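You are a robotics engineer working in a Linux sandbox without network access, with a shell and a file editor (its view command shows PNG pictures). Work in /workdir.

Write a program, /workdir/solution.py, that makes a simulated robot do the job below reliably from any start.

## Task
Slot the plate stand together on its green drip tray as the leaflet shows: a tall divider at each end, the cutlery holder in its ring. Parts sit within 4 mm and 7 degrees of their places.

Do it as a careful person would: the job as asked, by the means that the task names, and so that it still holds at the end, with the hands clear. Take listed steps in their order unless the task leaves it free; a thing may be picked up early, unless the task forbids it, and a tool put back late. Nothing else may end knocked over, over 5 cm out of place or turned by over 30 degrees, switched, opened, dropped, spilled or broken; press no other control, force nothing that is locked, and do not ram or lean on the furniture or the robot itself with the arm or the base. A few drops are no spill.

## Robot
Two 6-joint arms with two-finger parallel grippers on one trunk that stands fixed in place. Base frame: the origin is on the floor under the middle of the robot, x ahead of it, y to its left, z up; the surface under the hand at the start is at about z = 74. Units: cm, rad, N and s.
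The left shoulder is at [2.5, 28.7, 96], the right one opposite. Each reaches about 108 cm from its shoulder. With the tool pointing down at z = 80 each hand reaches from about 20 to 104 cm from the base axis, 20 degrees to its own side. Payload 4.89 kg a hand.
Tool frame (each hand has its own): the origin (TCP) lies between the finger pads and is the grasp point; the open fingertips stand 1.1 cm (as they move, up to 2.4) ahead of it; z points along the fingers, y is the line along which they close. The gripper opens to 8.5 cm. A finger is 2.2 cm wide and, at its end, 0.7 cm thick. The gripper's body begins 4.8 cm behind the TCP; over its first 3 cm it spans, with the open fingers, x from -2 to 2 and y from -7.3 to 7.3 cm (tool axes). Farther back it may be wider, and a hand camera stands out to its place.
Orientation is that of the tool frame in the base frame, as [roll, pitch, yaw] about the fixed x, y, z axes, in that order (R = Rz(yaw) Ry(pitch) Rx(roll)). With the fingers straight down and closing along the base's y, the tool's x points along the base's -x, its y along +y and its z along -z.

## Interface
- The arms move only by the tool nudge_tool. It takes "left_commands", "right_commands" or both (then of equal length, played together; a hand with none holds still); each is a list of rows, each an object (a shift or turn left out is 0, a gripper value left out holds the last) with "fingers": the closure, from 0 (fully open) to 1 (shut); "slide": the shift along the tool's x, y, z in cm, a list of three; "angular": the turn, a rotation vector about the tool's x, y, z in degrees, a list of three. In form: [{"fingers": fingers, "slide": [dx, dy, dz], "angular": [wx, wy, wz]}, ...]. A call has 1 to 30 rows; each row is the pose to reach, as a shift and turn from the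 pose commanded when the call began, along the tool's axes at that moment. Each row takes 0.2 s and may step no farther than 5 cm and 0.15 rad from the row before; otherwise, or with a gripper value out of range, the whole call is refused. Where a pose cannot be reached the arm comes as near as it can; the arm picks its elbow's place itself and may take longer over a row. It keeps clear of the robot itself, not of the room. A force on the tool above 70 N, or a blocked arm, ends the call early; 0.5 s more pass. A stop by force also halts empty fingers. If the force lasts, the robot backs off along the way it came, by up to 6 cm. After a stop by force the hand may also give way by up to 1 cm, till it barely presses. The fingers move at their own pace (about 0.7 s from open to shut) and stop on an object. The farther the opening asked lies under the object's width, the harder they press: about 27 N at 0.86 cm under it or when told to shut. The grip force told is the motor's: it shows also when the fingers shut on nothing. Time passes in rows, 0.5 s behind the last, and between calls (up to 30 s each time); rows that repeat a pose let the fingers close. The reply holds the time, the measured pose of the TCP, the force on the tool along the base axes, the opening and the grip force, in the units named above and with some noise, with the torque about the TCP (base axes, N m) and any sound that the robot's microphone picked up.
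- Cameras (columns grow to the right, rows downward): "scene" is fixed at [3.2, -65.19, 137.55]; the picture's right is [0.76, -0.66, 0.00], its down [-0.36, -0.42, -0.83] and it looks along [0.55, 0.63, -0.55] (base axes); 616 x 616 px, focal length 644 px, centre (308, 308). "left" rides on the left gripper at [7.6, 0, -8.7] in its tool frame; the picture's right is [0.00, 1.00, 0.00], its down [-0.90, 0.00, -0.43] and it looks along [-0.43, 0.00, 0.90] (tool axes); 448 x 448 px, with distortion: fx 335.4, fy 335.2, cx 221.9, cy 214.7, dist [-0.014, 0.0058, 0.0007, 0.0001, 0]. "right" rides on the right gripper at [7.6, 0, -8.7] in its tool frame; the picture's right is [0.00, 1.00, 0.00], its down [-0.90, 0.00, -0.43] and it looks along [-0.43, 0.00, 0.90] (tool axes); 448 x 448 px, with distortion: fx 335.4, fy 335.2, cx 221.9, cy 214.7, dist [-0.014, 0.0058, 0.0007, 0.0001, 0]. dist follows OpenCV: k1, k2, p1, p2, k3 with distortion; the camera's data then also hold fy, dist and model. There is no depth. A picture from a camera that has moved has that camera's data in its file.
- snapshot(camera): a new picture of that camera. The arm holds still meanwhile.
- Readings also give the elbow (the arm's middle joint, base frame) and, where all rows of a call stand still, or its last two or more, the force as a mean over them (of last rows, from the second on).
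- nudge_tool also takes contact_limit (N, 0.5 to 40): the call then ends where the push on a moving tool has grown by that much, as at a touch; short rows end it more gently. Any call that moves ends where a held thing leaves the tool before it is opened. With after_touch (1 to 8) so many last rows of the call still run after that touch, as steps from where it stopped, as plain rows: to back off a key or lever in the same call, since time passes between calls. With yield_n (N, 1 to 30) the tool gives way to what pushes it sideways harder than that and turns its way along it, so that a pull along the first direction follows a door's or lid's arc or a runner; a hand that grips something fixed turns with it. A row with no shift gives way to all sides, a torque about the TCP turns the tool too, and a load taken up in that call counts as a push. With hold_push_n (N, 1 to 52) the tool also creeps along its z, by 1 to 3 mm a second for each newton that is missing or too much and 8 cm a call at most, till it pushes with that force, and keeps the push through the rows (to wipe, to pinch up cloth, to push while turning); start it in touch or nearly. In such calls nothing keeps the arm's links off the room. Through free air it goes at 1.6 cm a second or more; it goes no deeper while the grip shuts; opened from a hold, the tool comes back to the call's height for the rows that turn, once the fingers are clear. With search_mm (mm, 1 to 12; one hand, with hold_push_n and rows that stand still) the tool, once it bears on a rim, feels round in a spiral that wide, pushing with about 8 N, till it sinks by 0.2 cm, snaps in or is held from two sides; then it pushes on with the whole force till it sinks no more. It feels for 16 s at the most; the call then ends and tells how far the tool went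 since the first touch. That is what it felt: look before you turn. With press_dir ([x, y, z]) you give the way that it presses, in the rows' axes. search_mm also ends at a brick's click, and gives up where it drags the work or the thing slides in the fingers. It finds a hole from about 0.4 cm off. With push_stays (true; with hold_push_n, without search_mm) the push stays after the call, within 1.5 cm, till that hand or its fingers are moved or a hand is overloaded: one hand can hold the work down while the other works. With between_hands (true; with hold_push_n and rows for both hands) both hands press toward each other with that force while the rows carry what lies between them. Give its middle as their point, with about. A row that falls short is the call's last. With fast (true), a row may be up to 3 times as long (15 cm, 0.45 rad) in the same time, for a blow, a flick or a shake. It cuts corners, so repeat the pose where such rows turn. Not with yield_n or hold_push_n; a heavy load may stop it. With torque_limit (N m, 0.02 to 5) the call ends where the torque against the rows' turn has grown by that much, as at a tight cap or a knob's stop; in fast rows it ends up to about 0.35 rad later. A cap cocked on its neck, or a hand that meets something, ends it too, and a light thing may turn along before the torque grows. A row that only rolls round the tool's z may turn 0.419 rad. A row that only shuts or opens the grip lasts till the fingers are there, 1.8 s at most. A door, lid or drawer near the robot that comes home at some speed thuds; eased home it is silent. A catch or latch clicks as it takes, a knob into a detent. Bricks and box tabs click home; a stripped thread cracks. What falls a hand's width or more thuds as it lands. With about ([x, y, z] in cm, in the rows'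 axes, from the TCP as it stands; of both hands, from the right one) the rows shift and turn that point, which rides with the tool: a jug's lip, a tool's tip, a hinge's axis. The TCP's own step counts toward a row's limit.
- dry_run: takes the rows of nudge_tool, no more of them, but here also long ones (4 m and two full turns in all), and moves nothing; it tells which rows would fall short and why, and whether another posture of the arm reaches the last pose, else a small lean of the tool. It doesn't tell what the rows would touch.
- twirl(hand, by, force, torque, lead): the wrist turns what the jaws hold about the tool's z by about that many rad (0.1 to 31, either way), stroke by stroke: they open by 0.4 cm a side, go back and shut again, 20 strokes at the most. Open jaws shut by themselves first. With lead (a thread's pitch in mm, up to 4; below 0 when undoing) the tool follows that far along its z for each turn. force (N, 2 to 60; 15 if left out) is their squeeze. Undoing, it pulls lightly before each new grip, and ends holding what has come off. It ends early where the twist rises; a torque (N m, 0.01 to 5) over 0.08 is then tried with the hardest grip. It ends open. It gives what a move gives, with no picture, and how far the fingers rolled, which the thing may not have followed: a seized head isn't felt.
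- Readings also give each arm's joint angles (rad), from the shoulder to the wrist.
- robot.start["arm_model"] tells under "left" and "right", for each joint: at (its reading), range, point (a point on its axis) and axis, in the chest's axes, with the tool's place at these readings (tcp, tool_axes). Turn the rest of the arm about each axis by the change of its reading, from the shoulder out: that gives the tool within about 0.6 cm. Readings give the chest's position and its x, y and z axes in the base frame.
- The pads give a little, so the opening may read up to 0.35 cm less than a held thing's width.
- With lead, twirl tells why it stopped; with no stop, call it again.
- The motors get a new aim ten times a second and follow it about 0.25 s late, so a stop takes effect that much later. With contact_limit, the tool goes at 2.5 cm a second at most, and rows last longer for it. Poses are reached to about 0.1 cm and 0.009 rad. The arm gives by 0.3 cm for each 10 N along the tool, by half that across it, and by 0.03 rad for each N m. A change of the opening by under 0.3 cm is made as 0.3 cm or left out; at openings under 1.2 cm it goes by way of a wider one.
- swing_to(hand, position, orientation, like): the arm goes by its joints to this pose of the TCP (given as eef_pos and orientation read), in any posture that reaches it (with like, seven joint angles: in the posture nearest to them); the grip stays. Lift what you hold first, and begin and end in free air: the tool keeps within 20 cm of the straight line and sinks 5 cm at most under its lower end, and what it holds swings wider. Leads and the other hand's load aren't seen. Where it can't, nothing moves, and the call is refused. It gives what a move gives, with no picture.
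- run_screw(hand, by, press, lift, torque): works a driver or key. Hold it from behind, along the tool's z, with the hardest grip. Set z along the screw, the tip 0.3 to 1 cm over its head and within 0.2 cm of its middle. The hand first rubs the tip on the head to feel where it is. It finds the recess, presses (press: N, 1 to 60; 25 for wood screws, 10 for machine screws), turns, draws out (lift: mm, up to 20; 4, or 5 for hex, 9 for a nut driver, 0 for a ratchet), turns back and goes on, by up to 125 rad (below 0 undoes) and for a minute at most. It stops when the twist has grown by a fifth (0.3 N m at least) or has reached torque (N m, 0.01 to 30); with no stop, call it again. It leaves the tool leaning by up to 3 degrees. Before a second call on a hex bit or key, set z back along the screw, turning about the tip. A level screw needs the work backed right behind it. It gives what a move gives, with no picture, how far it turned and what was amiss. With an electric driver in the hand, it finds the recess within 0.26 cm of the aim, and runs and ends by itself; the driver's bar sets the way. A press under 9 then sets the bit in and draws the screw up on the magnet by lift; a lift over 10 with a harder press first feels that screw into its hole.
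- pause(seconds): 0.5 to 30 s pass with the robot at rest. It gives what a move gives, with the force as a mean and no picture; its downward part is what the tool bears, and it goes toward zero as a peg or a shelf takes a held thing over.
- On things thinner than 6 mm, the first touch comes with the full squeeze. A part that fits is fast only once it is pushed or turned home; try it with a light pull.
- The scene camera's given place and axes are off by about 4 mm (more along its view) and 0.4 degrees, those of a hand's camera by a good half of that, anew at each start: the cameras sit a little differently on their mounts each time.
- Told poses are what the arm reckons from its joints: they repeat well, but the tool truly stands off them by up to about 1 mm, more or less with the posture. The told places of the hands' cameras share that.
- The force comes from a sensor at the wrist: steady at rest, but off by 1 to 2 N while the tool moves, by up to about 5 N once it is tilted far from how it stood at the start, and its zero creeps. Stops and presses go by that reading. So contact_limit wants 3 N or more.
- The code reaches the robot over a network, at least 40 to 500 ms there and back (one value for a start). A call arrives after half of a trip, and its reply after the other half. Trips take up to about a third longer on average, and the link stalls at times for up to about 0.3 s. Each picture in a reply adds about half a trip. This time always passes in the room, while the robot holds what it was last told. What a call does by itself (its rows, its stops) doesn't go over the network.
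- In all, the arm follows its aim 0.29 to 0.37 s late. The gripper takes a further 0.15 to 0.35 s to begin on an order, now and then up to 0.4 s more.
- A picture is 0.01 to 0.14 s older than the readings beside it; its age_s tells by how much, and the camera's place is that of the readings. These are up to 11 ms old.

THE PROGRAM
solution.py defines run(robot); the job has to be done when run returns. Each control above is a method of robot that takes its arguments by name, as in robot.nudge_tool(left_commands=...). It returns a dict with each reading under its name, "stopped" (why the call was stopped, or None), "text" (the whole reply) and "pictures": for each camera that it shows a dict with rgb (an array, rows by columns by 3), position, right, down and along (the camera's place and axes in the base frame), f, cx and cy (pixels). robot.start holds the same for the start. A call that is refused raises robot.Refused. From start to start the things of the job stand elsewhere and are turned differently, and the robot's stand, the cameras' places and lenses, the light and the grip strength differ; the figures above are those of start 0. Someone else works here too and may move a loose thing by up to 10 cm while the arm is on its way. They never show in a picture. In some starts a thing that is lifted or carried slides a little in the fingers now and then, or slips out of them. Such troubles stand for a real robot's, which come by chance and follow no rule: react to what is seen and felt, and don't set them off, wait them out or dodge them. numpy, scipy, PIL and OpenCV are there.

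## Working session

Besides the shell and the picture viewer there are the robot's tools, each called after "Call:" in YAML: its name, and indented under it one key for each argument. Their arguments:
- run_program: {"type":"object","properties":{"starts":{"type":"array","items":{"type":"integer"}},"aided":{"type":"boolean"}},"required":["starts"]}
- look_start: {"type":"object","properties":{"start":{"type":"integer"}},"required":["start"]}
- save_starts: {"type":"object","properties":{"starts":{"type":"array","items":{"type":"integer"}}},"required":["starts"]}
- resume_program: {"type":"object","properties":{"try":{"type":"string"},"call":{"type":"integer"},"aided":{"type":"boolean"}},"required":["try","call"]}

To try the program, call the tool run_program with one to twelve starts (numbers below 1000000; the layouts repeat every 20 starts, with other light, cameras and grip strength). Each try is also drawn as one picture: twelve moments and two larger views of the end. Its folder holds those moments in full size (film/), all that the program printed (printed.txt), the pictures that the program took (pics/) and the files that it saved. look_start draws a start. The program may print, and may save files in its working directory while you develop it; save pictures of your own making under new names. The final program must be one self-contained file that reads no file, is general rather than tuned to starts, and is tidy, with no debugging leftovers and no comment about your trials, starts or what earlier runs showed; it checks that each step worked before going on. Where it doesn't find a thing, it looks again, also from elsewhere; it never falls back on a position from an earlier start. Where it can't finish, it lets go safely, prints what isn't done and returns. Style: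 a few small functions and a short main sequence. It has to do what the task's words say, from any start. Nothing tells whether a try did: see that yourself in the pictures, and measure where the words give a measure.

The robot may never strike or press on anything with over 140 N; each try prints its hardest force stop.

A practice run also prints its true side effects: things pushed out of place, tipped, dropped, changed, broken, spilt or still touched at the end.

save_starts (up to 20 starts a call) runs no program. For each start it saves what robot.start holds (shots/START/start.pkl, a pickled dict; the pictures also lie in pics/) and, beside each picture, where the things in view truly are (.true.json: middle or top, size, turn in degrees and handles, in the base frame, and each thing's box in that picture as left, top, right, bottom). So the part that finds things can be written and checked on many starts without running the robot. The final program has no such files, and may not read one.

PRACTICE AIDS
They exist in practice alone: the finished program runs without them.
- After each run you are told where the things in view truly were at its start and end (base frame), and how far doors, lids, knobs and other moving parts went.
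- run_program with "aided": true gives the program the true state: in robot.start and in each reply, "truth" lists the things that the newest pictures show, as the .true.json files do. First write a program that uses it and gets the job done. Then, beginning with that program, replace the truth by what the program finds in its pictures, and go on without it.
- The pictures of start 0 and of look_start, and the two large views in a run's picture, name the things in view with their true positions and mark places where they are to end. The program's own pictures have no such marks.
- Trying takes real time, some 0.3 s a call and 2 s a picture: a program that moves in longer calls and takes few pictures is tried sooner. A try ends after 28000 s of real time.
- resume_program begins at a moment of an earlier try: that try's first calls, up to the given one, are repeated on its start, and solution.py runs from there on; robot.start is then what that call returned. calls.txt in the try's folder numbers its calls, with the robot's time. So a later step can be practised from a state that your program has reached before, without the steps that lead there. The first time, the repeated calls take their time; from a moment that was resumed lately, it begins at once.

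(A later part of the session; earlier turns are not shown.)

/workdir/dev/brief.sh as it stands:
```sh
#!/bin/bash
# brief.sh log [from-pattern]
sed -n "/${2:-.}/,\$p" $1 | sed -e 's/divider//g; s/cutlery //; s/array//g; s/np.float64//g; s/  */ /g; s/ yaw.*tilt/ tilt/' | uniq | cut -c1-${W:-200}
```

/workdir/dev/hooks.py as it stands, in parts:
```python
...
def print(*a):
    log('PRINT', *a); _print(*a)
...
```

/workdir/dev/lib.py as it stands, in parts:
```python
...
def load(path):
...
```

```bash
cd /workdir && dev/brief.sh runs/015_start16/log.txt 'DROP' | grep -v dry | head -14; echo; dev/brief.sh runs/015_start10/log.txt '=====' | grep -v -e dry -e 'drop plan' | head -22;  dev/brief.sh runs/015_start10/log.txt 'DROP' | grep -v -e dry -e 'drop plan'| head -22; python - <<'EOF'
import pickle
s=pickle.load(open('/workdir/shots/0/start.pkl','rb'))
for k,v in s['arm_model']['left'].items(): print(k,v)
print(s['arm_model']['right']['point'])
EOF
```

```text
[90 132s] DROP rail [-3.66 -4.52 3.27] [90. 0. -0.]
[97 140s] align right 1 False [ 73.7 -11.89 75.11] [ 0.02 -0. -89.93]
[97 140s] best rail n=6 views=2 ev=132 share=0.81 moved [ 0.08 -0.05 -1.71] 0.7deg ERR [-0.1 0.1 -0.14] tilt 0 
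[102 150s] withdraw right part at [-3.6 -4.41 0.43] gap 1.0
[113 162s] best rail n=2 views=3 ev=386 share=0.86 moved [-0.06 0.05 0.03] 1.4deg ERR [-0.05 0.15 -0.06] tilt 0 
[113 162s] ===== tall [-14.1 0. 1.2]
[116 168s] plan tall ('right', 'w', 0.8, 'tip', ([0. , 6.9, 0. ]), 'z', ([-0., 0., -1.]), 'x', ([-0., -1., -0.]), 0.3) 0.3s
[119 173s] best tall n=1 views=1 ev=42 share=0.94 moved [-0.07 0. -0. ] 0.1deg ERR [-0.02 0.16 0. ] tilt 0 
[123 182s] drop plan True 28.1
[126 189s] DROP tall [-6.81 0.53 6.65] [70. 69. 69.]
[128 192s] PRINT the tall slipped out of the right hand; trying again
[147 210s] best tall n=12 views=6 ev=576 share=0.84 moved [ 0.12 -0.21 -0.25] 178.3deg ERR [-0.05 0.04 -0.05] tilt 90 
[147 210s] detect tall 6 views [ 0.2 -0.04 5.25] [-127. 128. -0.] ERR [-0.05 0.04 -0.05] tilt 90 3.5s
[149 219s] plan tall None 0.9s

[45 51s] ===== rail [-3.6 4.5 0.4]
[48 58s] plan rail ('right', 'w', 1.0, 'tip', ([-0. , 0.8, 0. ]), 'z', ([ 0., 0., -1.]), 'x', ([1., 0., 0.]), 0.05) 0.4s
[50 62s] best rail n=1 views=1 ev=55 share=0.75 moved [ 0.09 0.04 -0. ] 0.1deg ERR [ 0.1 -0.02 -0.08] tilt 0 
[60 78s] align right 1 False [ 63.86 -16.87 75.11] [ 0.02 0.02 -89.82]
[60 78s] best rail n=6 views=2 ev=108 share=0.76 moved [-0.11 0.14 0.07] 0.6deg ERR [ 0.18 0.12 -0.11] tilt 0 
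[66 89s] note {'stopped': 'touch'}
[67 107s] FEEL {'the right tool went since the first touch': '[0.02, -0.22, -0.17]'}
[67 107s] withdraw right part at [-3.41 4.57 0.27] gap 1.1
[78 119s] best rail n=2 views=3 ev=304 share=0.74 moved [0.08 0.05 0.03] 1.2deg ERR [ 0.09 0.01 -0.06] tilt 0 
[78 119s] ===== rail [-3.6 -4.5 0.4]
[80 123s] plan rail ('right', 'w', 1.0, 'tip', ([0. , 0.8, 0. ]), 'z', ([ 0., -0., -1.]), 'x', ([ 1., -0., 0.]), 0.05) 0.4s
[83 128s] best rail n=1 views=1 ev=59 share=0.74 moved [-0.06 0.02 -0. ] 0.1deg ERR [ 0.11 -0.09 -0.06] tilt 0 
[89 142s] DROP rail [-3.65 -4.56 3.32] [90. 0. 0.]
[96 149s] align right 1 False [ 63.89 -17.04 75.11] [ 0.02 0.02 -89.69]
[96 149s] best rail n=6 views=2 ev=-3 share=0.29 moved [ 0.83 0.01 -1.17] 14.9deg ERR [ 0.02 -0.09 1.59] tilt 1 REJECTED
[101 157s] note {'stopped': 'touch'}
[102 166s] FEEL {'stopped': 'stopped in row 1 (right hand): it sank and bears again, or is held from two sides; the commanded pose is now the measured one', 'the right tool went since the first touch'
[103 167s] PRINT the rail did not enter its seat; trying again
[108 171s] align right 1 False [ 63.89 -17.04 75.11] [ 0.02 0.02 -89.69]
[108 171s] best rail n=6 views=2 ev=-5 share=0.28 moved [ 0.79 -0. -1.11] 14.5deg ERR [-0.03 -0.08 1.59] tilt 1 REJECTED
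[110 176s] note {'stopped': 'touch'}
[111 193s] FEEL {'the right tool went since the first touch': '[0.15, 0.13, -0.24]'}
[89 142s] DROP rail [-3.65 -4.56 3.32] [90. 0. 0.]
[96 149s] align right 1 False [ 63.89 -17.04 75.11] [ 0.02 0.02 -89.69]
[96 149s] best rail n=6 views=2 ev=-3 share=0.29 moved [ 0.83 0.01 -1.17] 14.9deg ERR [ 0.02 -0.09 1.59] tilt 1 REJECTED
[101 157s] note {'stopped': 'touch'}
[102 166s] FEEL {'stopped': 'stopped in row 1 (right hand): it sank and bears again, or is held from two sides; the commanded pose is now the measured one', 'the right tool went since the first touch'
[103 167s] PRINT the rail did not enter its seat; trying again
[108 171s] align right 1 False [ 63.89 -17.04 75.11] [ 0.02 0.02 -89.69]
[108 171s] best rail n=6 views=2 ev=-5 share=0.28 moved [ 0.79 -0. -1.11] 14.5deg ERR [-0.03 -0.08 1.59] tilt 1 REJECTED
[110 176s] note {'stopped': 'touch'}
[111 193s] FEEL {'the right tool went since the first touch': '[0.15, 0.13, -0.24]'}
[112 194s] PRINT the rail did not enter its seat; trying again
[119 201s] align right 1 False [ 63.89 -17.04 75.11] [ 0.02 0.02 -89.69]
[119 201s] best rail n=6 views=2 ev=-0 share=0.30 moved [ 0.15 0.05 -1.4 ] 1.4deg ERR [0.08 0.07 1.06] tilt 2 REJECTED
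[125 210s] note {'stopped': 'touch'}
[126 228s] FEEL {'the right tool went since the first touch': '[-0.08, 0.16, -0.13]'}
[127 229s] PRINT the rail did not enter its seat; trying again
[133 235s] align right 1 False [ 63.89 -17.04 75.11] [ 0.02 0.02 -89.69]
[133 235s] best rail n=6 views=2 ev=25 share=0.40 moved [ 0.18 0.1 -1.55] 0.9deg ERR [0.17 0.06 0.82] tilt 1 REJECTED
[138 243s] note {'stopped': 'touch'}
[139 248s] FEEL {'stopped': 'stopped in row 1 (right hand): it sank and bears again, or is held from two sides; the commanded pose is now the measured one', 'the right tool went since the first touch'
[140 249s] PRINT the rail did not enter its seat; trying again
[147 256s] align right 1 False [ 63.89 -17.04 75.11] [ 0.02 0.02 -89.69]
at [0.25918, 0.15725, 0.0, 1.79158, 1.94849, 1.5708, 0.25883]
range [[-2.96706, 2.96706], [-1.65806, 1.95477], [0.0, 0.0], [0.03491, 2.86234], [-1.15192, 4.76475], [-2.96706, 2.96706], [-3.05433, 3.05433]]
point [[6.0, 42.0, 0.0], [2.46, 28.66, 0.0], [2.46, 28.66, 0.0], [12.25, 39.62, 41.98], [47.47, 30.28, 27.51], [44.21, 18.01, 27.51], [53.88, 15.45, 17.5]]
axis [[0.0, 0.0, -1.0], [0.2562, 0.9666, 0.0], [0.0, 0.0, 0.0], [0.2562, 0.9666, 0.0], [-0.2562, -0.9666, 0.0], [0.9666, -0.2562, -0.0004], [0.0004, -0.0001, 1.0]]
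slides [False, False, False, False, False, False, False]
tcp [53.87, 15.45, 3.3]
tool_axes [[-1.0, 0.0003, 0.0004], [0.0003, 1.0, 0.0001], [-0.0004, 0.0001, -1.0]]
[[6.0, -42.0, 0.0], [5.35, -28.22, 0.0], [5.35, -28.22, 0.0], [8.8, -41.17, 42.41], [46.8, -39.36, 32.94], [46.2, -26.68, 32.94], [56.18, -26.2, 22.94]]
```

```bash
cd /workdir; wc -l src/*.py; cat dev/build.sh; cat src/a_geometry.py src/b_kit.py
```

```text
  161 src/a_geometry.py
   86 src/b_kit.py
  290 src/c_vision.py
  152 src/d_arm.py
  108 src/e_plan.py
  270 src/f_job.py
 1067 total
#!/bin/bash
cd /workdir; cat src/*.py > solution.py
for f in "$@"; do cat dev/$f.py >> solution.py; done
python -c "import ast;ast.parse(open('/workdir/solution.py').read())"; wc -l solution.py
"""Slots the plate stand together on its drip tray: rails, tall dividers, low dividers, cutlery holder.

Lengths are in cm, angles in degrees, poses are 4 x 4 matrices. Everything is reckoned in the tray's
frame: the origin lies under the tray's middle, x points to its ring and z up. Parts are found by
fitting their outlines to the edges in the hand cameras' pictures.
"""
from collections import namedtuple
from contextlib import suppress
from functools import lru_cache
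from itertools import product

import cv2
import numpy as np
from numpy.linalg import inv, norm
from scipy import ndimage
from scipy.spatial.transform import Rotation

# ---------------------------------------------------------------- geometry


def pose(shift=(0, 0, 0), turn=(0, 0, 0)):
    matrix = np.eye(4)
    matrix[:3, :3] = Rotation.from_rotvec(turn, degrees=True).as_matrix()
    matrix[:3, 3] = shift
    return matrix


def turn_of(matrix):
    return Rotation.from_matrix(matrix[:3, :3]).as_rotvec(degrees=True)


def apart(first, second):
    """The distance and the angle between two poses."""
    way = inv(first) @ second
    return norm(way[:3, 3]), norm(turn_of(way))


def raised(matrix, height):
    return pose([0, 0, height]) @ matrix


def backed(tool, distance):
    return tool @ pose([0, 0, -distance])


def spun(matrix, angle):
    """The pose turned about the vertical through its origin."""
    return pose(matrix[:3, 3], [0, 0, angle]) @ pose(turn=turn_of(matrix))


def apply(matrix, points):
    return points @ matrix[..., :3, :3].swapaxes(-1, -2) + matrix[..., None, :3, 3]


def unit(vectors):
    return vectors / (norm(vectors, axis=-1, keepdims=True) + 1e-9)


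def box(x, y, length, width):
    return np.array([[-1, -1], [1, -1], [1, 1], [-1, 1]]) * [length / 2, width / 2] + [x, y]


def circle(x, y, radius, start=0, stop=350):
    angles = np.radians(np.arange(start, stop + 1, 10))
    return np.c_[x + radius * np.cos(angles), y + radius * np.sin(angles)]


def rounded_box(length, width, radius):
    corners = box(0, 0, length - 2 * radius, width - 2 * radius)
    return np.vstack([circle(*corner, radius, 180 + 90 * i, 270 + 90 * i) for i, corner in enumerate(corners)])


def samples(outline, spacing):
    """Evenly spread points on a closed outline, and its direction at each."""
    ring = np.vstack([outline, outline[:1]])
    steps = np.diff(ring, axis=0)
    run = np.r_[0, np.cumsum(norm(steps, axis=1))]
    at = np.arange(spacing / 2, run[-1], spacing)
    side = np.searchsorted(run, at) - 1
    directions = unit(steps[side])
    return ring[side] + directions * (at - run[side])[:, None], directions


class Shape:
    """Flat outlines in x and y, pulled out along z from bottom to top."""

    def __init__(self, outlines, bottom, top, spacing=0.4):
        corners = np.vstack(outlines)
        self.low, self.high = np.r_[corners.min(0), bottom], np.r_[corners.max(0), top]
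        self.middle, self.marks = (self.low + self.high) / 2, np.array(list(product(*zip(self.low, self.high))))
        self.cell, self.origin = spacing / 10, self.low[:2] - 2 * spacing
        inside = np.zeros(((self.high[:2] + 2 * spacing - self.origin) / self.cell).astype(int)[::-1], np.uint8)
        cv2.fillPoly(inside, [np.round((o - self.origin) / self.cell).astype(np.int32) for o in outlines], 1)
        outer, inner = (cv2.distanceTransform(mask, cv2.DIST_L2, 5) for mask in (1 - inside, inside))
        self.field = (outer - np.maximum(inner - 1, 0)).T * self.cell
        points, directions = map(np.vstack, zip(*(samples(outline, spacing) for outline in outlines)))
        layers = [np.c_[points, np.full(len(points), z)] for z in np.linspace(bottom, top, 2 + int((top - bottom) / spacing))]
        self.skin, self.rims = np.vstack(layers), np.vstack([layers[-1], layers[0]])
        self.tangents = np.tile(np.c_[directions, np.zeros(len(points))], (2, 1))

    def distance(self, points):
        """Signed distance of points from the shape."""
        cells = (points[..., :2] - self.origin) / self.cell
        near = np.clip(cells, 0, np.array(self.field.shape) - 1)
        flat = self.field[tuple(np.moveaxis(np.round(near).astype(int), -1, 0))] + norm(cells - near, axis=-1) * self.cell
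        deep = np.abs(points[..., 2] - self.middle[2]) - (self.high[2] - self.middle[2])
        return np.minimum(np.maximum(flat, deep), 0) + np.hypot(np.maximum(flat, 0), np.maximum(deep, 0))

    def hides(self, points, eye, margin):
        """Which points are hidden from the eye by the shape, grown by the margin."""
        rays = eye - points + 1e-9
        ends = (self.low - margin - points) / rays, (self.high + margin - points) / rays
        first, last = np.minimum(*ends).max(1).clip(min=0), np.maximum(*ends).min(1).clip(max=1)
        hit = first < last
        along = np.linspace(first[hit], last[hit], 16)[..., None]
        hit[hit] = (self.distance(points[hit] + along * rays[hit]) < margin + 0.01).any(0)
        return hit

    def edges(self, eye):
        """Points and directions of the edges."""
        return self.rims, self.tangents


class Can(Shape):
    """A cylinder with an open top and a lip round each end."""

    def __init__(self, radius, height):
        super().__init__([circle(0, 0, radius)], 0, height)
        self.radius, self.marks, top = radius, np.array([[0, 0, 0], [0, 0, height]]), self.rims[:, 2] > 0
        lips, mouth = (self.rims * [1 + by / radius, 1 + by / radius, 1] for by in (0.1, -0.13))
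        self.rims, self.tangents = np.vstack([lips, mouth[top]]), np.vstack([self.tangents, self.tangents[top]])

    def edges(self, eye):
        """The rims, and the two flanks as the eye sees them."""
        spread = np.arccos(self.radius / max(norm(eye[:2]), self.radius))
        heights = np.arange(self.low[2] + 0.3, self.high[2], 0.4)
        flanks = np.array([[self.radius * np.cos(a), self.radius * np.sin(a), z]
                           for a in np.arctan2(eye[1], eye[0]) + np.array([-spread, spread]) for z in heights])
        return np.vstack([self.rims, flanks]), np.vstack([self.tangents, np.tile([0, 0, 1], (len(flanks), 1))])


def in_sight(points, eye, solids, margin):
    """Which points none of the (shape, pose) solids hides from the eye."""
    seen = np.ones(len(points), bool)
    for shape, place in solids:
        into = inv(place)
        seen[seen] = ~shape.hides(apply(into, points[seen]), into[:3] @ [*eye, 1], margin)
    return seen


def clearance(points, solids, enough=3.0):
    """How far each point is from the nearest of the (shape, pose) solids, counted up to enough."""
    room = np.full(points.shape[:-1], enough)
    for shape, place in solids:
        local = (points - place[:3, 3]) @ place[:3, :3]
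        near = (np.abs(local - shape.middle) < shape.high - shape.middle + enough).all(-1)
        if near.any():
            room[near] = np.minimum(room[near], shape.distance(local[near]))
    return room


# ---------------------------------------------------------------- the kit and the hands

HERE = np.eye(4)
BOARD_HEIGHT = 75.2


def divider(height):
    angles = np.radians(np.arange(0, 91, 5))
    shoulder = np.c_[7.5 * np.cos(angles) ** 0.58, height - 3.5 + 3.5 * np.sin(angles) ** 0.62]
    half = np.vstack([[[3.95, 0], [3.95, 1.8], [5.05, 1.8], [5.05, 0], [7.5, 0]], shoulder[:-1]])
    return Shape([np.vstack([half, [[0, height]], half[::-1] * [-1, 1]])], -0.4, 0.4)


def rail():
    slot = np.array([[0.65, 4.4], [0.45, 4.2], [0.45, 2.6], [-0.45, 2.6], [-0.45, 4.2], [-0.65, 4.4]])
    slots = [slot + [x, 0] for x in np.arange(10.5, -11, -3)]
    return Shape([np.vstack([[[-12.3, 4.4], [-12.3, 0], [12.3, 0], [12.3, 4.4]], *slots])], -0.5, 0.5)


def standing(x, y, z, heading):
    return pose([x, y, z], [0, 0, heading]) @ pose(turn=[90, 0, 0])


def both(value):
    return -value, value


RAIL, TALL, LOW = rail(), divider(11.5), divider(7.5)
HOLDER = Can(2.8, 9.5)
NAMES = {RAIL: 'rail', TALL: 'tall divider', LOW: 'low divider', HOLDER: 'cutlery holder'}
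SEAT_DEPTH = {RAIL: 1.3, TALL: 3.6, LOW: 3.6, HOLDER: 1.4}

# The places of the parts in the finished stand, in the leaflet's order, and in the board's racks.
SEATS = [(RAIL, standing(-3.6, y, 0.4, 0)) for y in (4.5, -4.5)] \
    + [(TALL, standing(x, 0, 1.2, 90)) for x in (-14.1, 6.9)] \
    + [(LOW, standing(x, 0, 1.2, 90)) for x in np.arange(3.9, -12, -3)] \
    + [(HOLDER, pose([13.3, 0, 0.4]))]
RACKS = [(RAIL, standing(0, y, 0, 0)) for y in (-13.5, -18)] \
    + [(TALL, standing(x, 2, 0, 90)) for x in (22.5, 27)] \
    + [(LOW, standing(x, -2, 0, 90)) for x in range(-21, -37, -3)]

BOARD = Shape([box(0, -4, 76, 34)], -1.2, 0, 1)
RIM = Shape([rounded_box(34.9, 17.4, 1.35), rounded_box(34.5, 17, 1.15)], 0, 1.6, 0.6)
RING = Shape([circle(13.3, 0, 3.43), circle(13.3, 0, 3)], 0, 1.8)
GUIDES = Shape([box(x - 3.6, y + side, 2, 0.35) for x, y, side in product(both(9), both(4.5), both(0.88))]
               + [box(x - 3.6, y, 0.35, 1.6) for x, y in product(both(12.6), both(4.5))], 0, 1.7)
BLOCKS = [Shape([box(x, y, 3, 0.8) for x, y in product(both(14), both(9.3))]
                + [box(x, 0, 0.8, 3) for x in both(18.05)], 0, 1),
          Shape([box(x, place[1, 3] + side, 2, 0.5) for (_, place), x, side in product(RACKS[:2], both(9), both(0.8))], 0, 1.4),
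          Shape([box(place[0, 3] + side, place[1, 3], 0.45, 2) for (_, place), side in product(RACKS[2:], both(0.68))], 0, 2.6)]
FLOOR, TABLE = Shape([rounded_box(34.5, 17, 1.15)], 0, 0.4, 2), Shape([box(0, 0, 200, 120)], -20, -1.2, 10)
LANDMARKS = [(shape, HERE) for shape in (BOARD, RIM, RING, GUIDES)]
FIXTURES = [(shape, HERE) for shape in (*BLOCKS, FLOOR, TABLE)]
LEAFLET_SPACE = (Shape([np.array([[15, -2], [60, -2], [60, 28], [23, 28]])], -55, 8, 2), standing(0, 0, 0, 90))

CAMERA = pose([7.6, 0, -8.7], [0, -25.5, 0]) @ pose(turn=[0, 0, 90])
WRIST = [(Shape([circle(0, 0, 3.9)], -20, -7.8, 1.5), HERE), (Shape([circle(0, 0, 6)], -30, -20, 2), HERE),
         (Shape([box(0, 0, 3, 3)], -3, 0, 1), CAMERA)]
WIDE_OPEN = 8.5


def fingertip(gap):
    """How far the fingertips stand ahead of the tool's origin."""
    return np.sqrt(5.7 ** 2 - (gap / 2 - 0.67) ** 2) - 3.3


@lru_cache(None)
def gripper(gap):
    """The solids of a hand in its tool frame: fingers, their links, palm, wrist and camera."""
    side, tip = gap / 2, fingertip(gap)
    finger = np.array([[0, 0], [0.7, 0], [0.7, -0.6], [1.35, -0.6], [1.35, -3.8], [1.75, -4.15], [3, -4.5],
                       [3, -5.2], [0.2, -5.2], [0.2, -3.8], [0, -3.8]]) + [side, tip]
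    links = np.array([[0.6 + 0.3 * side, -4.8], finger[8], [side + 3.4, tip - 5.2], [6 + 0.3 * side, -6.2 + 0.4 * side],
                      [6.2 + 0.2 * side, -7 - 0.5 * side], [3.9, -9.2]])
    across = standing(0, 0, 0, 90)
    return [(Shape([finger, finger * [-1, 1]], -1.1, 1.1), across),
            (Shape([np.vstack([links, links[::-1] * [-1, 1]])], -1.9, 1.9, 0.7), across), *WRIST]


@lru_cache(None)
def hand_points(gap):
    """Points on a hand's surface, and the room that each needs around it."""
    pieces = [apply(place, shape.skin) for shape, place in gripper(gap)]
    return np.vstack(pieces), np.repeat([0.14, 0.4, 1, 1.5, 1], [len(piece) for piece in pieces])
```

```bash
cd /workdir; cat src/c_vision.py
```

```text
# ---------------------------------------------------------------- seeing

GRAIN = 3.0
FAINT = 3.0  # the contrast, in grains, of an edge that is half believed
CLEAR = 4.0
ANYHOW = [1, 1, 1, 10, 10, 10]  # how far a guessed pose may be off, in shift and turn
SLID = [1, 1, 0.02, 0.1, 0.1, 3]
IN_HAND = [0.5, 0.03, 1, 0.3, 10, 0.3]
SET_UP = [1, 1, 0.1, 0.01, 0.01, 2, 0.2, 0.2, 0.5, 0.1, 0.1, 0.1]  # the same for the tray, then for a camera on its hand
NUDGED = [0.2, 0.2, 1e-4, 1e-4, 1e-4, 0.03] + [1e-4] * 6
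REACHES = (9, 9, 7, 7, 5, 5), (5, 5, 4, 3, 3), (2, 2, 1.5, 1, 1)  # how far, in pixels, each step of a fit looks for edges
Sighting = namedtuple('Sighting', 'evidence share pose')


def edge_tensor(image):
    """Each pixel's structure tensor (xx, xy, yy), without soft shadows and in units of the picture's grain."""
    grey = image.mean(2, keepdims=True)
    def tensor(blur):
        dx, dy = (cv2.Scharr(cv2.GaussianBlur(2 * image - grey, (0, 0), blur), -1, *order) for order in ((1, 0), (0, 1)))
        return np.dstack([(dx * dx).sum(2), (dx * dy).sum(2), (dy * dy).sum(2)])
    fine, soft = tensor(0.9), tensor(2.5)
    sharpness = 1 - np.sqrt((soft[..., 0] + soft[..., 2]) / (fine[..., 0] + fine[..., 2] + 1e-3))
    fine *= (sharpness.clip(min=0) ** 2 / (cv2.GaussianBlur(grey, (0, 0), 4) + 25))[..., None]
    return fine / max(np.median(fine[..., 0] + fine[..., 2]), GRAIN)


class View:
    """One picture: its edge strengths and the pose of the camera that took it."""

    def __init__(self, picture, arm, hands):
        self.picture, self.hands = picture, hands
        self.told = np.vstack([np.c_[picture['right'], picture['down'], picture['along'], picture['position']], HERE[3]])
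        self.tensor = edge_tensor(picture['rgb'].astype(np.float32))
        self.pose = inv(arm.site) @ self.told @ arm.mount

    def rays(self, pixels):
        """The directions, in the camera's frame, that show at the pixels."""
        lens = [[self.picture['f'], 0, self.picture['cx']], [0, self.picture['fy'], self.picture['cy']], [0, 0, 1]]
        flat = cv2.undistortPoints(pixels[:, None].astype(float), np.array(lens), np.array(self.picture['dist']))
        return np.c_[flat[:, 0], np.ones(len(pixels))]

    def pixels(self, points):
        """Pixels of points that are given in the camera's frame."""
        k1, k2, p1, p2, k3 = self.picture['dist']
        x, y = np.moveaxis((points[..., :2] / points[..., 2:].clip(min=0.5)).clip(-2, 2), -1, 0)
        r = x * x + y * y
        gain = 1 + r * (k1 + r * (k2 + r * k3))
        x, y = x * gain + 2 * p1 * x * y + p2 * (r + 2 * x * x), y * gain + 2 * p2 * x * y + p1 * (r + 2 * y * y)
        return np.stack([self.picture['cx'] + self.picture['f'] * x, self.picture['cy'] + self.picture['fy'] * y], -1)

    def strength(self, pixels, normals):
        """How strong an edge with the given normals is at the pixels (points by offsets)."""
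        xx, xy, yy = np.moveaxis(cv2.remap(self.tensor, pixels.astype(np.float32), None, cv2.INTER_CUBIC), -1, 0)
        a, b = normals[:, :1], normals[:, 1:]
        across = a * a * xx + 2 * a * b * xy + b * b * yy
        return np.sqrt(np.maximum(across - 2 * (xx + yy - across), 0))

    def visible(self, points, solids):
        camera = self.pose
        pixels = self.pixels(apply(inv(camera), points))
        seen = ((pixels > 4) & (pixels < np.array(self.tensor.shape[1::-1]) - 5)).all(1)
        for margin, group in ((-0.04, solids), (0.15, self.hands)):
            seen[seen] = in_sight(points[seen], camera[:3, 3], group, margin)
        return seen

    def edges(self, solids, others):
        """The visible edge points of the solids, and their directions."""
        found = []
        for shape, place in solids:
            points, tangents = shape.edges((inv(place) @ self.pose)[:3, 3])
            found.append(np.c_[apply(place, points), tangents @ place[:3, :3].T])
        found = np.vstack(found)
        found = found[self.visible(found[:, :3], [*solids, *others])]
        return found[:, :3], found[:, 3:]

    def match(self, into_camera, points, tangents, reach):
        """For each edge point: its pixel, its normal, the way to the best edge near it, and a weight."""
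        local = apply(into_camera, points)
        pixels = self.pixels(local)
        along = self.pixels(local + 0.01 * tangents @ into_camera[:3, :3].T) - pixels
        normals = unit(along) @ [[0, 1], [-1, 0]]
        offsets = np.arange(-2.5 * reach - 0.5, 2.5 * reach + 0.6, 0.5)
        profile = self.strength(pixels[:, None] + offsets[:, None] * normals[:, None], normals)
        left, middle, right = profile[:, :-2], profile[:, 1:-1], profile[:, 2:]
        worth = (middle > left) * (middle >= right) * middle ** 2 / (middle ** 2 + FAINT ** 2)
        best = np.arange(len(points)), (worth * np.exp(-0.5 * (offsets[1:-1] / reach) ** 2)).argmax(1)
        way = offsets[1:-1][best[1]] + 0.25 * (right - left)[best] / np.maximum((2 * middle - left - right)[best], 1e-6)
        size = np.minimum(norm(along, axis=1) * local[:, 2] / self.picture['f'] * 100, 1)
        return pixels, normals, way.clip(-3 * reach, 3 * reach), worth[best], size


def fit(views, edges, into_camera, spread, reaches):
    """The parameters of into_camera(view, parameters) that lay each view's edges on those of its picture."""
    values = np.zeros(len(spread))
    for reach in reaches:
        normal = np.diag(1 / np.square(spread))
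        pull = -normal @ values
        for view, (points, tangents) in zip(views, edges):
            if len(points):
                pixels, normals, way, worth, size = view.match(into_camera(view, values), points, tangents, reach)
                moved = [view.pixels(apply(into_camera(view, values + step), points)) for step in np.eye(len(values)) * 1e-3]
                slopes = ((np.array(moved) - pixels) * normals).sum(2) * 1e3
                weights = worth * size / (reach ** 2 + way ** 2)
                normal = normal + slopes * weights @ slopes.T
                pull = pull + slopes @ (weights * way)
        values = values + np.linalg.solve(normal, pull)
    return values


def support(views, edges):
    """The share of the edges that the pictures bear out, and how many edge points were in sight."""
    total = count = 0
    for view, (points, tangents) in zip(views, edges):
        if len(points):
            _, _, way, worth, size = view.match(inv(view.pose), points, tangents, 1)
            total, count = total + (size * worth * np.exp(-0.5 * way ** 2)).sum(), count + size.sum()
    return total / max(count, 1), count


def refine(shape, guess, views, others, spread, frame=None):
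    """Fits a part to the views, starting from a guess that may be off by the spread, along the frame's axes."""
    frame = pose(apply(guess, shape.middle[None])[0]) if frame is None else frame
    for reaches in REACHES[1:]:
        edges = [view.edges([(shape, guess)], others) for view in views]
        def motion(values):
            return frame @ pose(values[:3], values[3:]) @ inv(frame)
        guess = motion(fit(views, edges, lambda view, values: inv(view.pose) @ motion(values), spread, reaches)) @ guess
    share, count = support(views, [view.edges([(shape, guess)], others) for view in views])
    return Sighting(count * (share - 0.3), share, guess)


def best_of(sightings):
    """The pose that the pictures bear out best, or None if they bear out none."""
    best = max(sightings, key=lambda sighting: sighting.evidence, default=None)
    return best.pose if best and best.share > 0.5 and best.evidence > 8 else None


def calibrate(arm, views, solids, others, spread, rounds):
    """Fits the tray's place and the camera's seat on the hand to an arm's views, if they bear the solids out."""
    site, mount = arm.site, arm.mount
    def corrected(values):
        return site @ pose(values[:3], values[3:6]), mount @ pose(values[6:9], values[9:])
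    def into_camera(view, values):
        new_site, new_mount = corrected(values)
        return inv(view.told @ new_mount) @ new_site
    for reaches in rounds:
        edges = [view.edges(solids, others) for view in views]
        site, mount = corrected(fit(views, edges, into_camera, spread, reaches))
        for view in views:
            view.pose = inv(site) @ view.told @ mount
    share, count = support(views, edges)
    agreed = share > 0.5 and count > 80
    if agreed:
        arm.site, arm.mount = site, mount
    for view in views:
        view.pose = inv(arm.site) @ view.told @ arm.mount
    return agreed


def green_tray(view):
    """The tray's pose in the base frame, from its colour; None if the view doesn't show all of it."""
    red, green, blue = np.moveaxis(cv2.GaussianBlur(view.picture['rgb'].astype(float), (0, 0), 1.5), -1, 0)
    labels, count = ndimage.label((green > 1.35 * red + 4) & (green > 1.08 * blue + 3))
    for label in 1 + np.flatnonzero(np.bincount(labels.ravel())[1:] > 2000):
        rays = view.rays(np.argwhere(labels == label)[:, ::-1]) @ view.told[:3, :3].T
        spots = view.told[:3, 3] + rays * ((BOARD_HEIGHT + 1.4 - view.told[2, 3]) / rays[:, 2:])
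        middle, size, heading = cv2.minAreaRect(spots[:, :2].astype(np.float32))
        if abs(max(size) - 35) < 2 and abs(min(size) - 17.5) < 2:
            site = pose([*middle, BOARD_HEIGHT], [0, 0, heading + 90 * (size[0] < size[1])])
            ring, tangents = RING.edges(None)
            def ring_shows(site):
                return view.match(inv(view.told) @ site, ring, tangents, 4)[3].mean()
            return max(site, site @ pose(turn=[0, 0, 180]), key=ring_shows)


def stray_edges(view, solids):
    """The edges in a view that no known solid explains: their pixels, and the planes in which they lie."""
    xx, xy, yy = np.moveaxis(view.tensor, -1, 0)
    angle, contrast = np.arctan2(2 * xy, xx - yy) / 2, np.hypot(2 * xy, xx - yy) ** 0.5
    pixels = np.argwhere(contrast > CLEAR)[:, ::-1]
    normals = np.c_[np.cos(angle[contrast > CLEAR]), np.sin(angle[contrast > CLEAR])]
    around = (pixels[:, None] + normals[:, None] * [[-1], [0], [1]]).astype(np.float32)
    crest = np.vstack([cv2.remap(contrast, chunk, None, cv2.INTER_LINEAR) for chunk in np.array_split(around, 8)])
    known = np.zeros(contrast.shape, np.uint8)
    points, tangents = view.edges(solids[:-2], solids[-2:])
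    dashes = view.pixels(apply(inv(view.pose), points[:, None] + tangents[:, None] * [[-0.35], [0.35]]))
    cv2.polylines(known, np.round(dashes).astype(np.int32), False, 1, 2)
    keep = (crest.argmax(1) == 1) & (known[pixels[:, 1], pixels[:, 0]] == 0)
    pixels, normals = pixels[keep], normals[keep]
    rays, beside = (view.rays(p) @ view.pose[:3, :3].T for p in (pixels, pixels + normals @ [[0, 1], [-1, 0]]))
    free = view.visible(view.pose[:3, 3] + 25 * rays, [])
    return pixels[free], rays[free], unit(np.cross(rays, beside))[free]


def edge_cloud(views, solids):
    """Points and directions in space on which the stray edges of several views agree."""
    strays = [stray_edges(view, solids) for view in views]
    maps = []
    for view, (pixels, _, planes) in zip(views, strays):
        index = np.full(view.tensor.shape[1::-1], -1)
        index[tuple(pixels.T)] = np.arange(len(pixels))
        distance, nearest = ndimage.distance_transform_edt(index < 0, return_indices=True)
        maps.append(planes[index[tuple(nearest)]] * np.exp(-(distance / 1.8) ** 2)[..., None])
    cloud = []
    for view, (_, rays, _) in zip(views, strays):
        eye, rays = view.pose[:3, 3], rays[rays[:, 2] < -0.3][::2, None]
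        points = eye + rays * (np.arange(-1.2, 17, 0.12)[:, None] - eye[2]) / rays[..., 2:]
        planes = []
        for other, planes_at in zip(views, maps):
            pixels = np.round(other.pixels(apply(inv(other.pose), points))).astype(int)
            planes.append(planes_at[tuple(np.moveaxis(pixels.clip(0, np.array(planes_at.shape[:2]) - 1), -1, 0))])
        planes = np.stack(planes, 2)
        votes = np.square(planes).sum((2, 3))
        likely = votes > 2.4
        spread, axes = np.linalg.eigh(planes[likely].swapaxes(1, 2) @ planes[likely])
        score, directions = np.zeros(votes.shape), np.zeros(points.shape)
        score[likely], directions[likely] = votes[likely] - 60 * spread[:, 0], axes[..., 0]
        best = np.arange(len(score)), score.argmax(1)
        cloud.append(np.c_[points[best], directions[best]][score[best] > 2.4])
    cloud = np.vstack(cloud)
    cloud = cloud[(clearance(cloud[:, :3], solids) > 0.3) & (np.abs(cloud[:, :2]) < [60, 35]).all(1)]
    return cloud[:, :3], cloud[:, 3:]


def proposals(shape, points, directions, count=12):
    """Poses that lay much of the part's outline on the cloud, each drawn from a pair of its points."""
    if len(points) < 20:
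        return []
    corner, cell = np.array([-62, -37, -3]), 0.25
    near = np.zeros((496, 296, 88), np.float32)
    near[tuple(((points - corner) / cell).astype(int).T)] = 1
    near = ndimage.gaussian_filter(ndimage.maximum_filter(near, 2), 1).clip(max=0.3)
    first, second = np.random.default_rng(0).integers(len(points), size=(2, 30000))
    span = points[second] - points[first]
    normal = np.cross(directions[first], span)
    good = (norm(normal, axis=1) > 2.5) & (norm(span, axis=1) < 14) & (np.abs((unit(normal) * directions[second]).sum(1)) < 0.15)
    def frames(origins, along, normals):
        matrices = np.tile(HERE, (len(origins), 1, 1))
        matrices[:, :3] = np.stack([along, np.cross(normals, along), normals, origins], -1)
        return matrices
    pairs = frames(points[first], directions[first], unit(normal))[good][:1500]
    up = np.tile([0, 0, 1], (len(shape.rims), 1))
    anchors = np.vstack([frames(shape.rims, sign * shape.tangents, up) for sign in both(1)])
    anchors = anchors[::len(up) // 3] if shape is HOLDER else anchors
    partners = apply(anchors[None], apply(inv(pairs), points[second][good][:1500, None])[:, None])[:, :, 0]
    pair, anchor = np.nonzero(np.abs(shape.distance(partners * [1, 1, 0] + [0, 0, shape.middle[2]]) + 0.1) < 0.15) \
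        if shape is not HOLDER else np.nonzero(np.abs(norm(partners[..., :2], axis=-1) - shape.radius) < 0.3)
    poses = pairs[pair] @ inv(anchors)[anchor]
    def worth(batch):
        cells = ((apply(batch, shape.rims[::2]) - corner) / cell).astype(int).clip(0, np.array(near.shape) - 1)
        return near[tuple(np.moveaxis(cells, -1, 0))].sum(1)
    poses = poses[np.argsort(-np.concatenate([worth(batch) for batch in np.array_split(poses, 20)]))]
    chosen = []
    for place in poses[:2000]:
        if len(chosen) < count and all(mismatch(shape, place, other) > 2 for other in chosen):
            chosen.append(place)
    return chosen


@lru_cache(None)
def symmetries(shape):
    turns = [[0, 0, angle] for angle in range(0, 360, 15)] if shape is HOLDER else [[0, 0, 0], [0, 180, 0]]
    return np.array([pose(turn=turn) for turn in turns])


def mismatch(shape, first, second):
    """How far a part's corners lie apart in two poses; a difference in height counts double."""
    ways = apply(first @ symmetries(shape), shape.marks) - apply(second, shape.marks)
    return norm(ways * [1, 1, 2], axis=-1).max(1).min()


def mouth_up(place, views, others):
    """The holder's pose with its open end where the views show the holes of its inner wall."""
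    def grain(height):
        disc = apply(place, np.c_[np.vstack([circle(0, 0, r) for r in (0.6, 1.2, 1.8)]), np.full(108, height)])
        values = [view.tensor[tuple(view.pixels(apply(inv(view.pose), disc[view.visible(disc, [*others, (HOLDER, place)])]))
                                    .astype(int).T[::-1])] for view in views]
        values = np.vstack(values)
        return np.mean(values[:, 0] + values[:, 2] > FAINT ** 2) if len(values) > 50 else 0.25
    return place if grain(9.6) > grain(-0.1) else place @ pose([0, 0, 9.5], [180, 0, 0])


def detect(shape, guesses, views, others):
    """The pose in which a part rests among the other solids, from the guesses and the views' stray edges."""
    sightings = [refine(shape, guess, views, others, ANYHOW)
                 for guess in [*guesses, *proposals(shape, *edge_cloud(views, others))]]
    place = best_of(s for s in sightings if -0.35 < clearance(apply(s.pose, shape.skin), others).min() < 0.4)
    return mouth_up(place, views, others) if shape is HOLDER and place is not None else place
```

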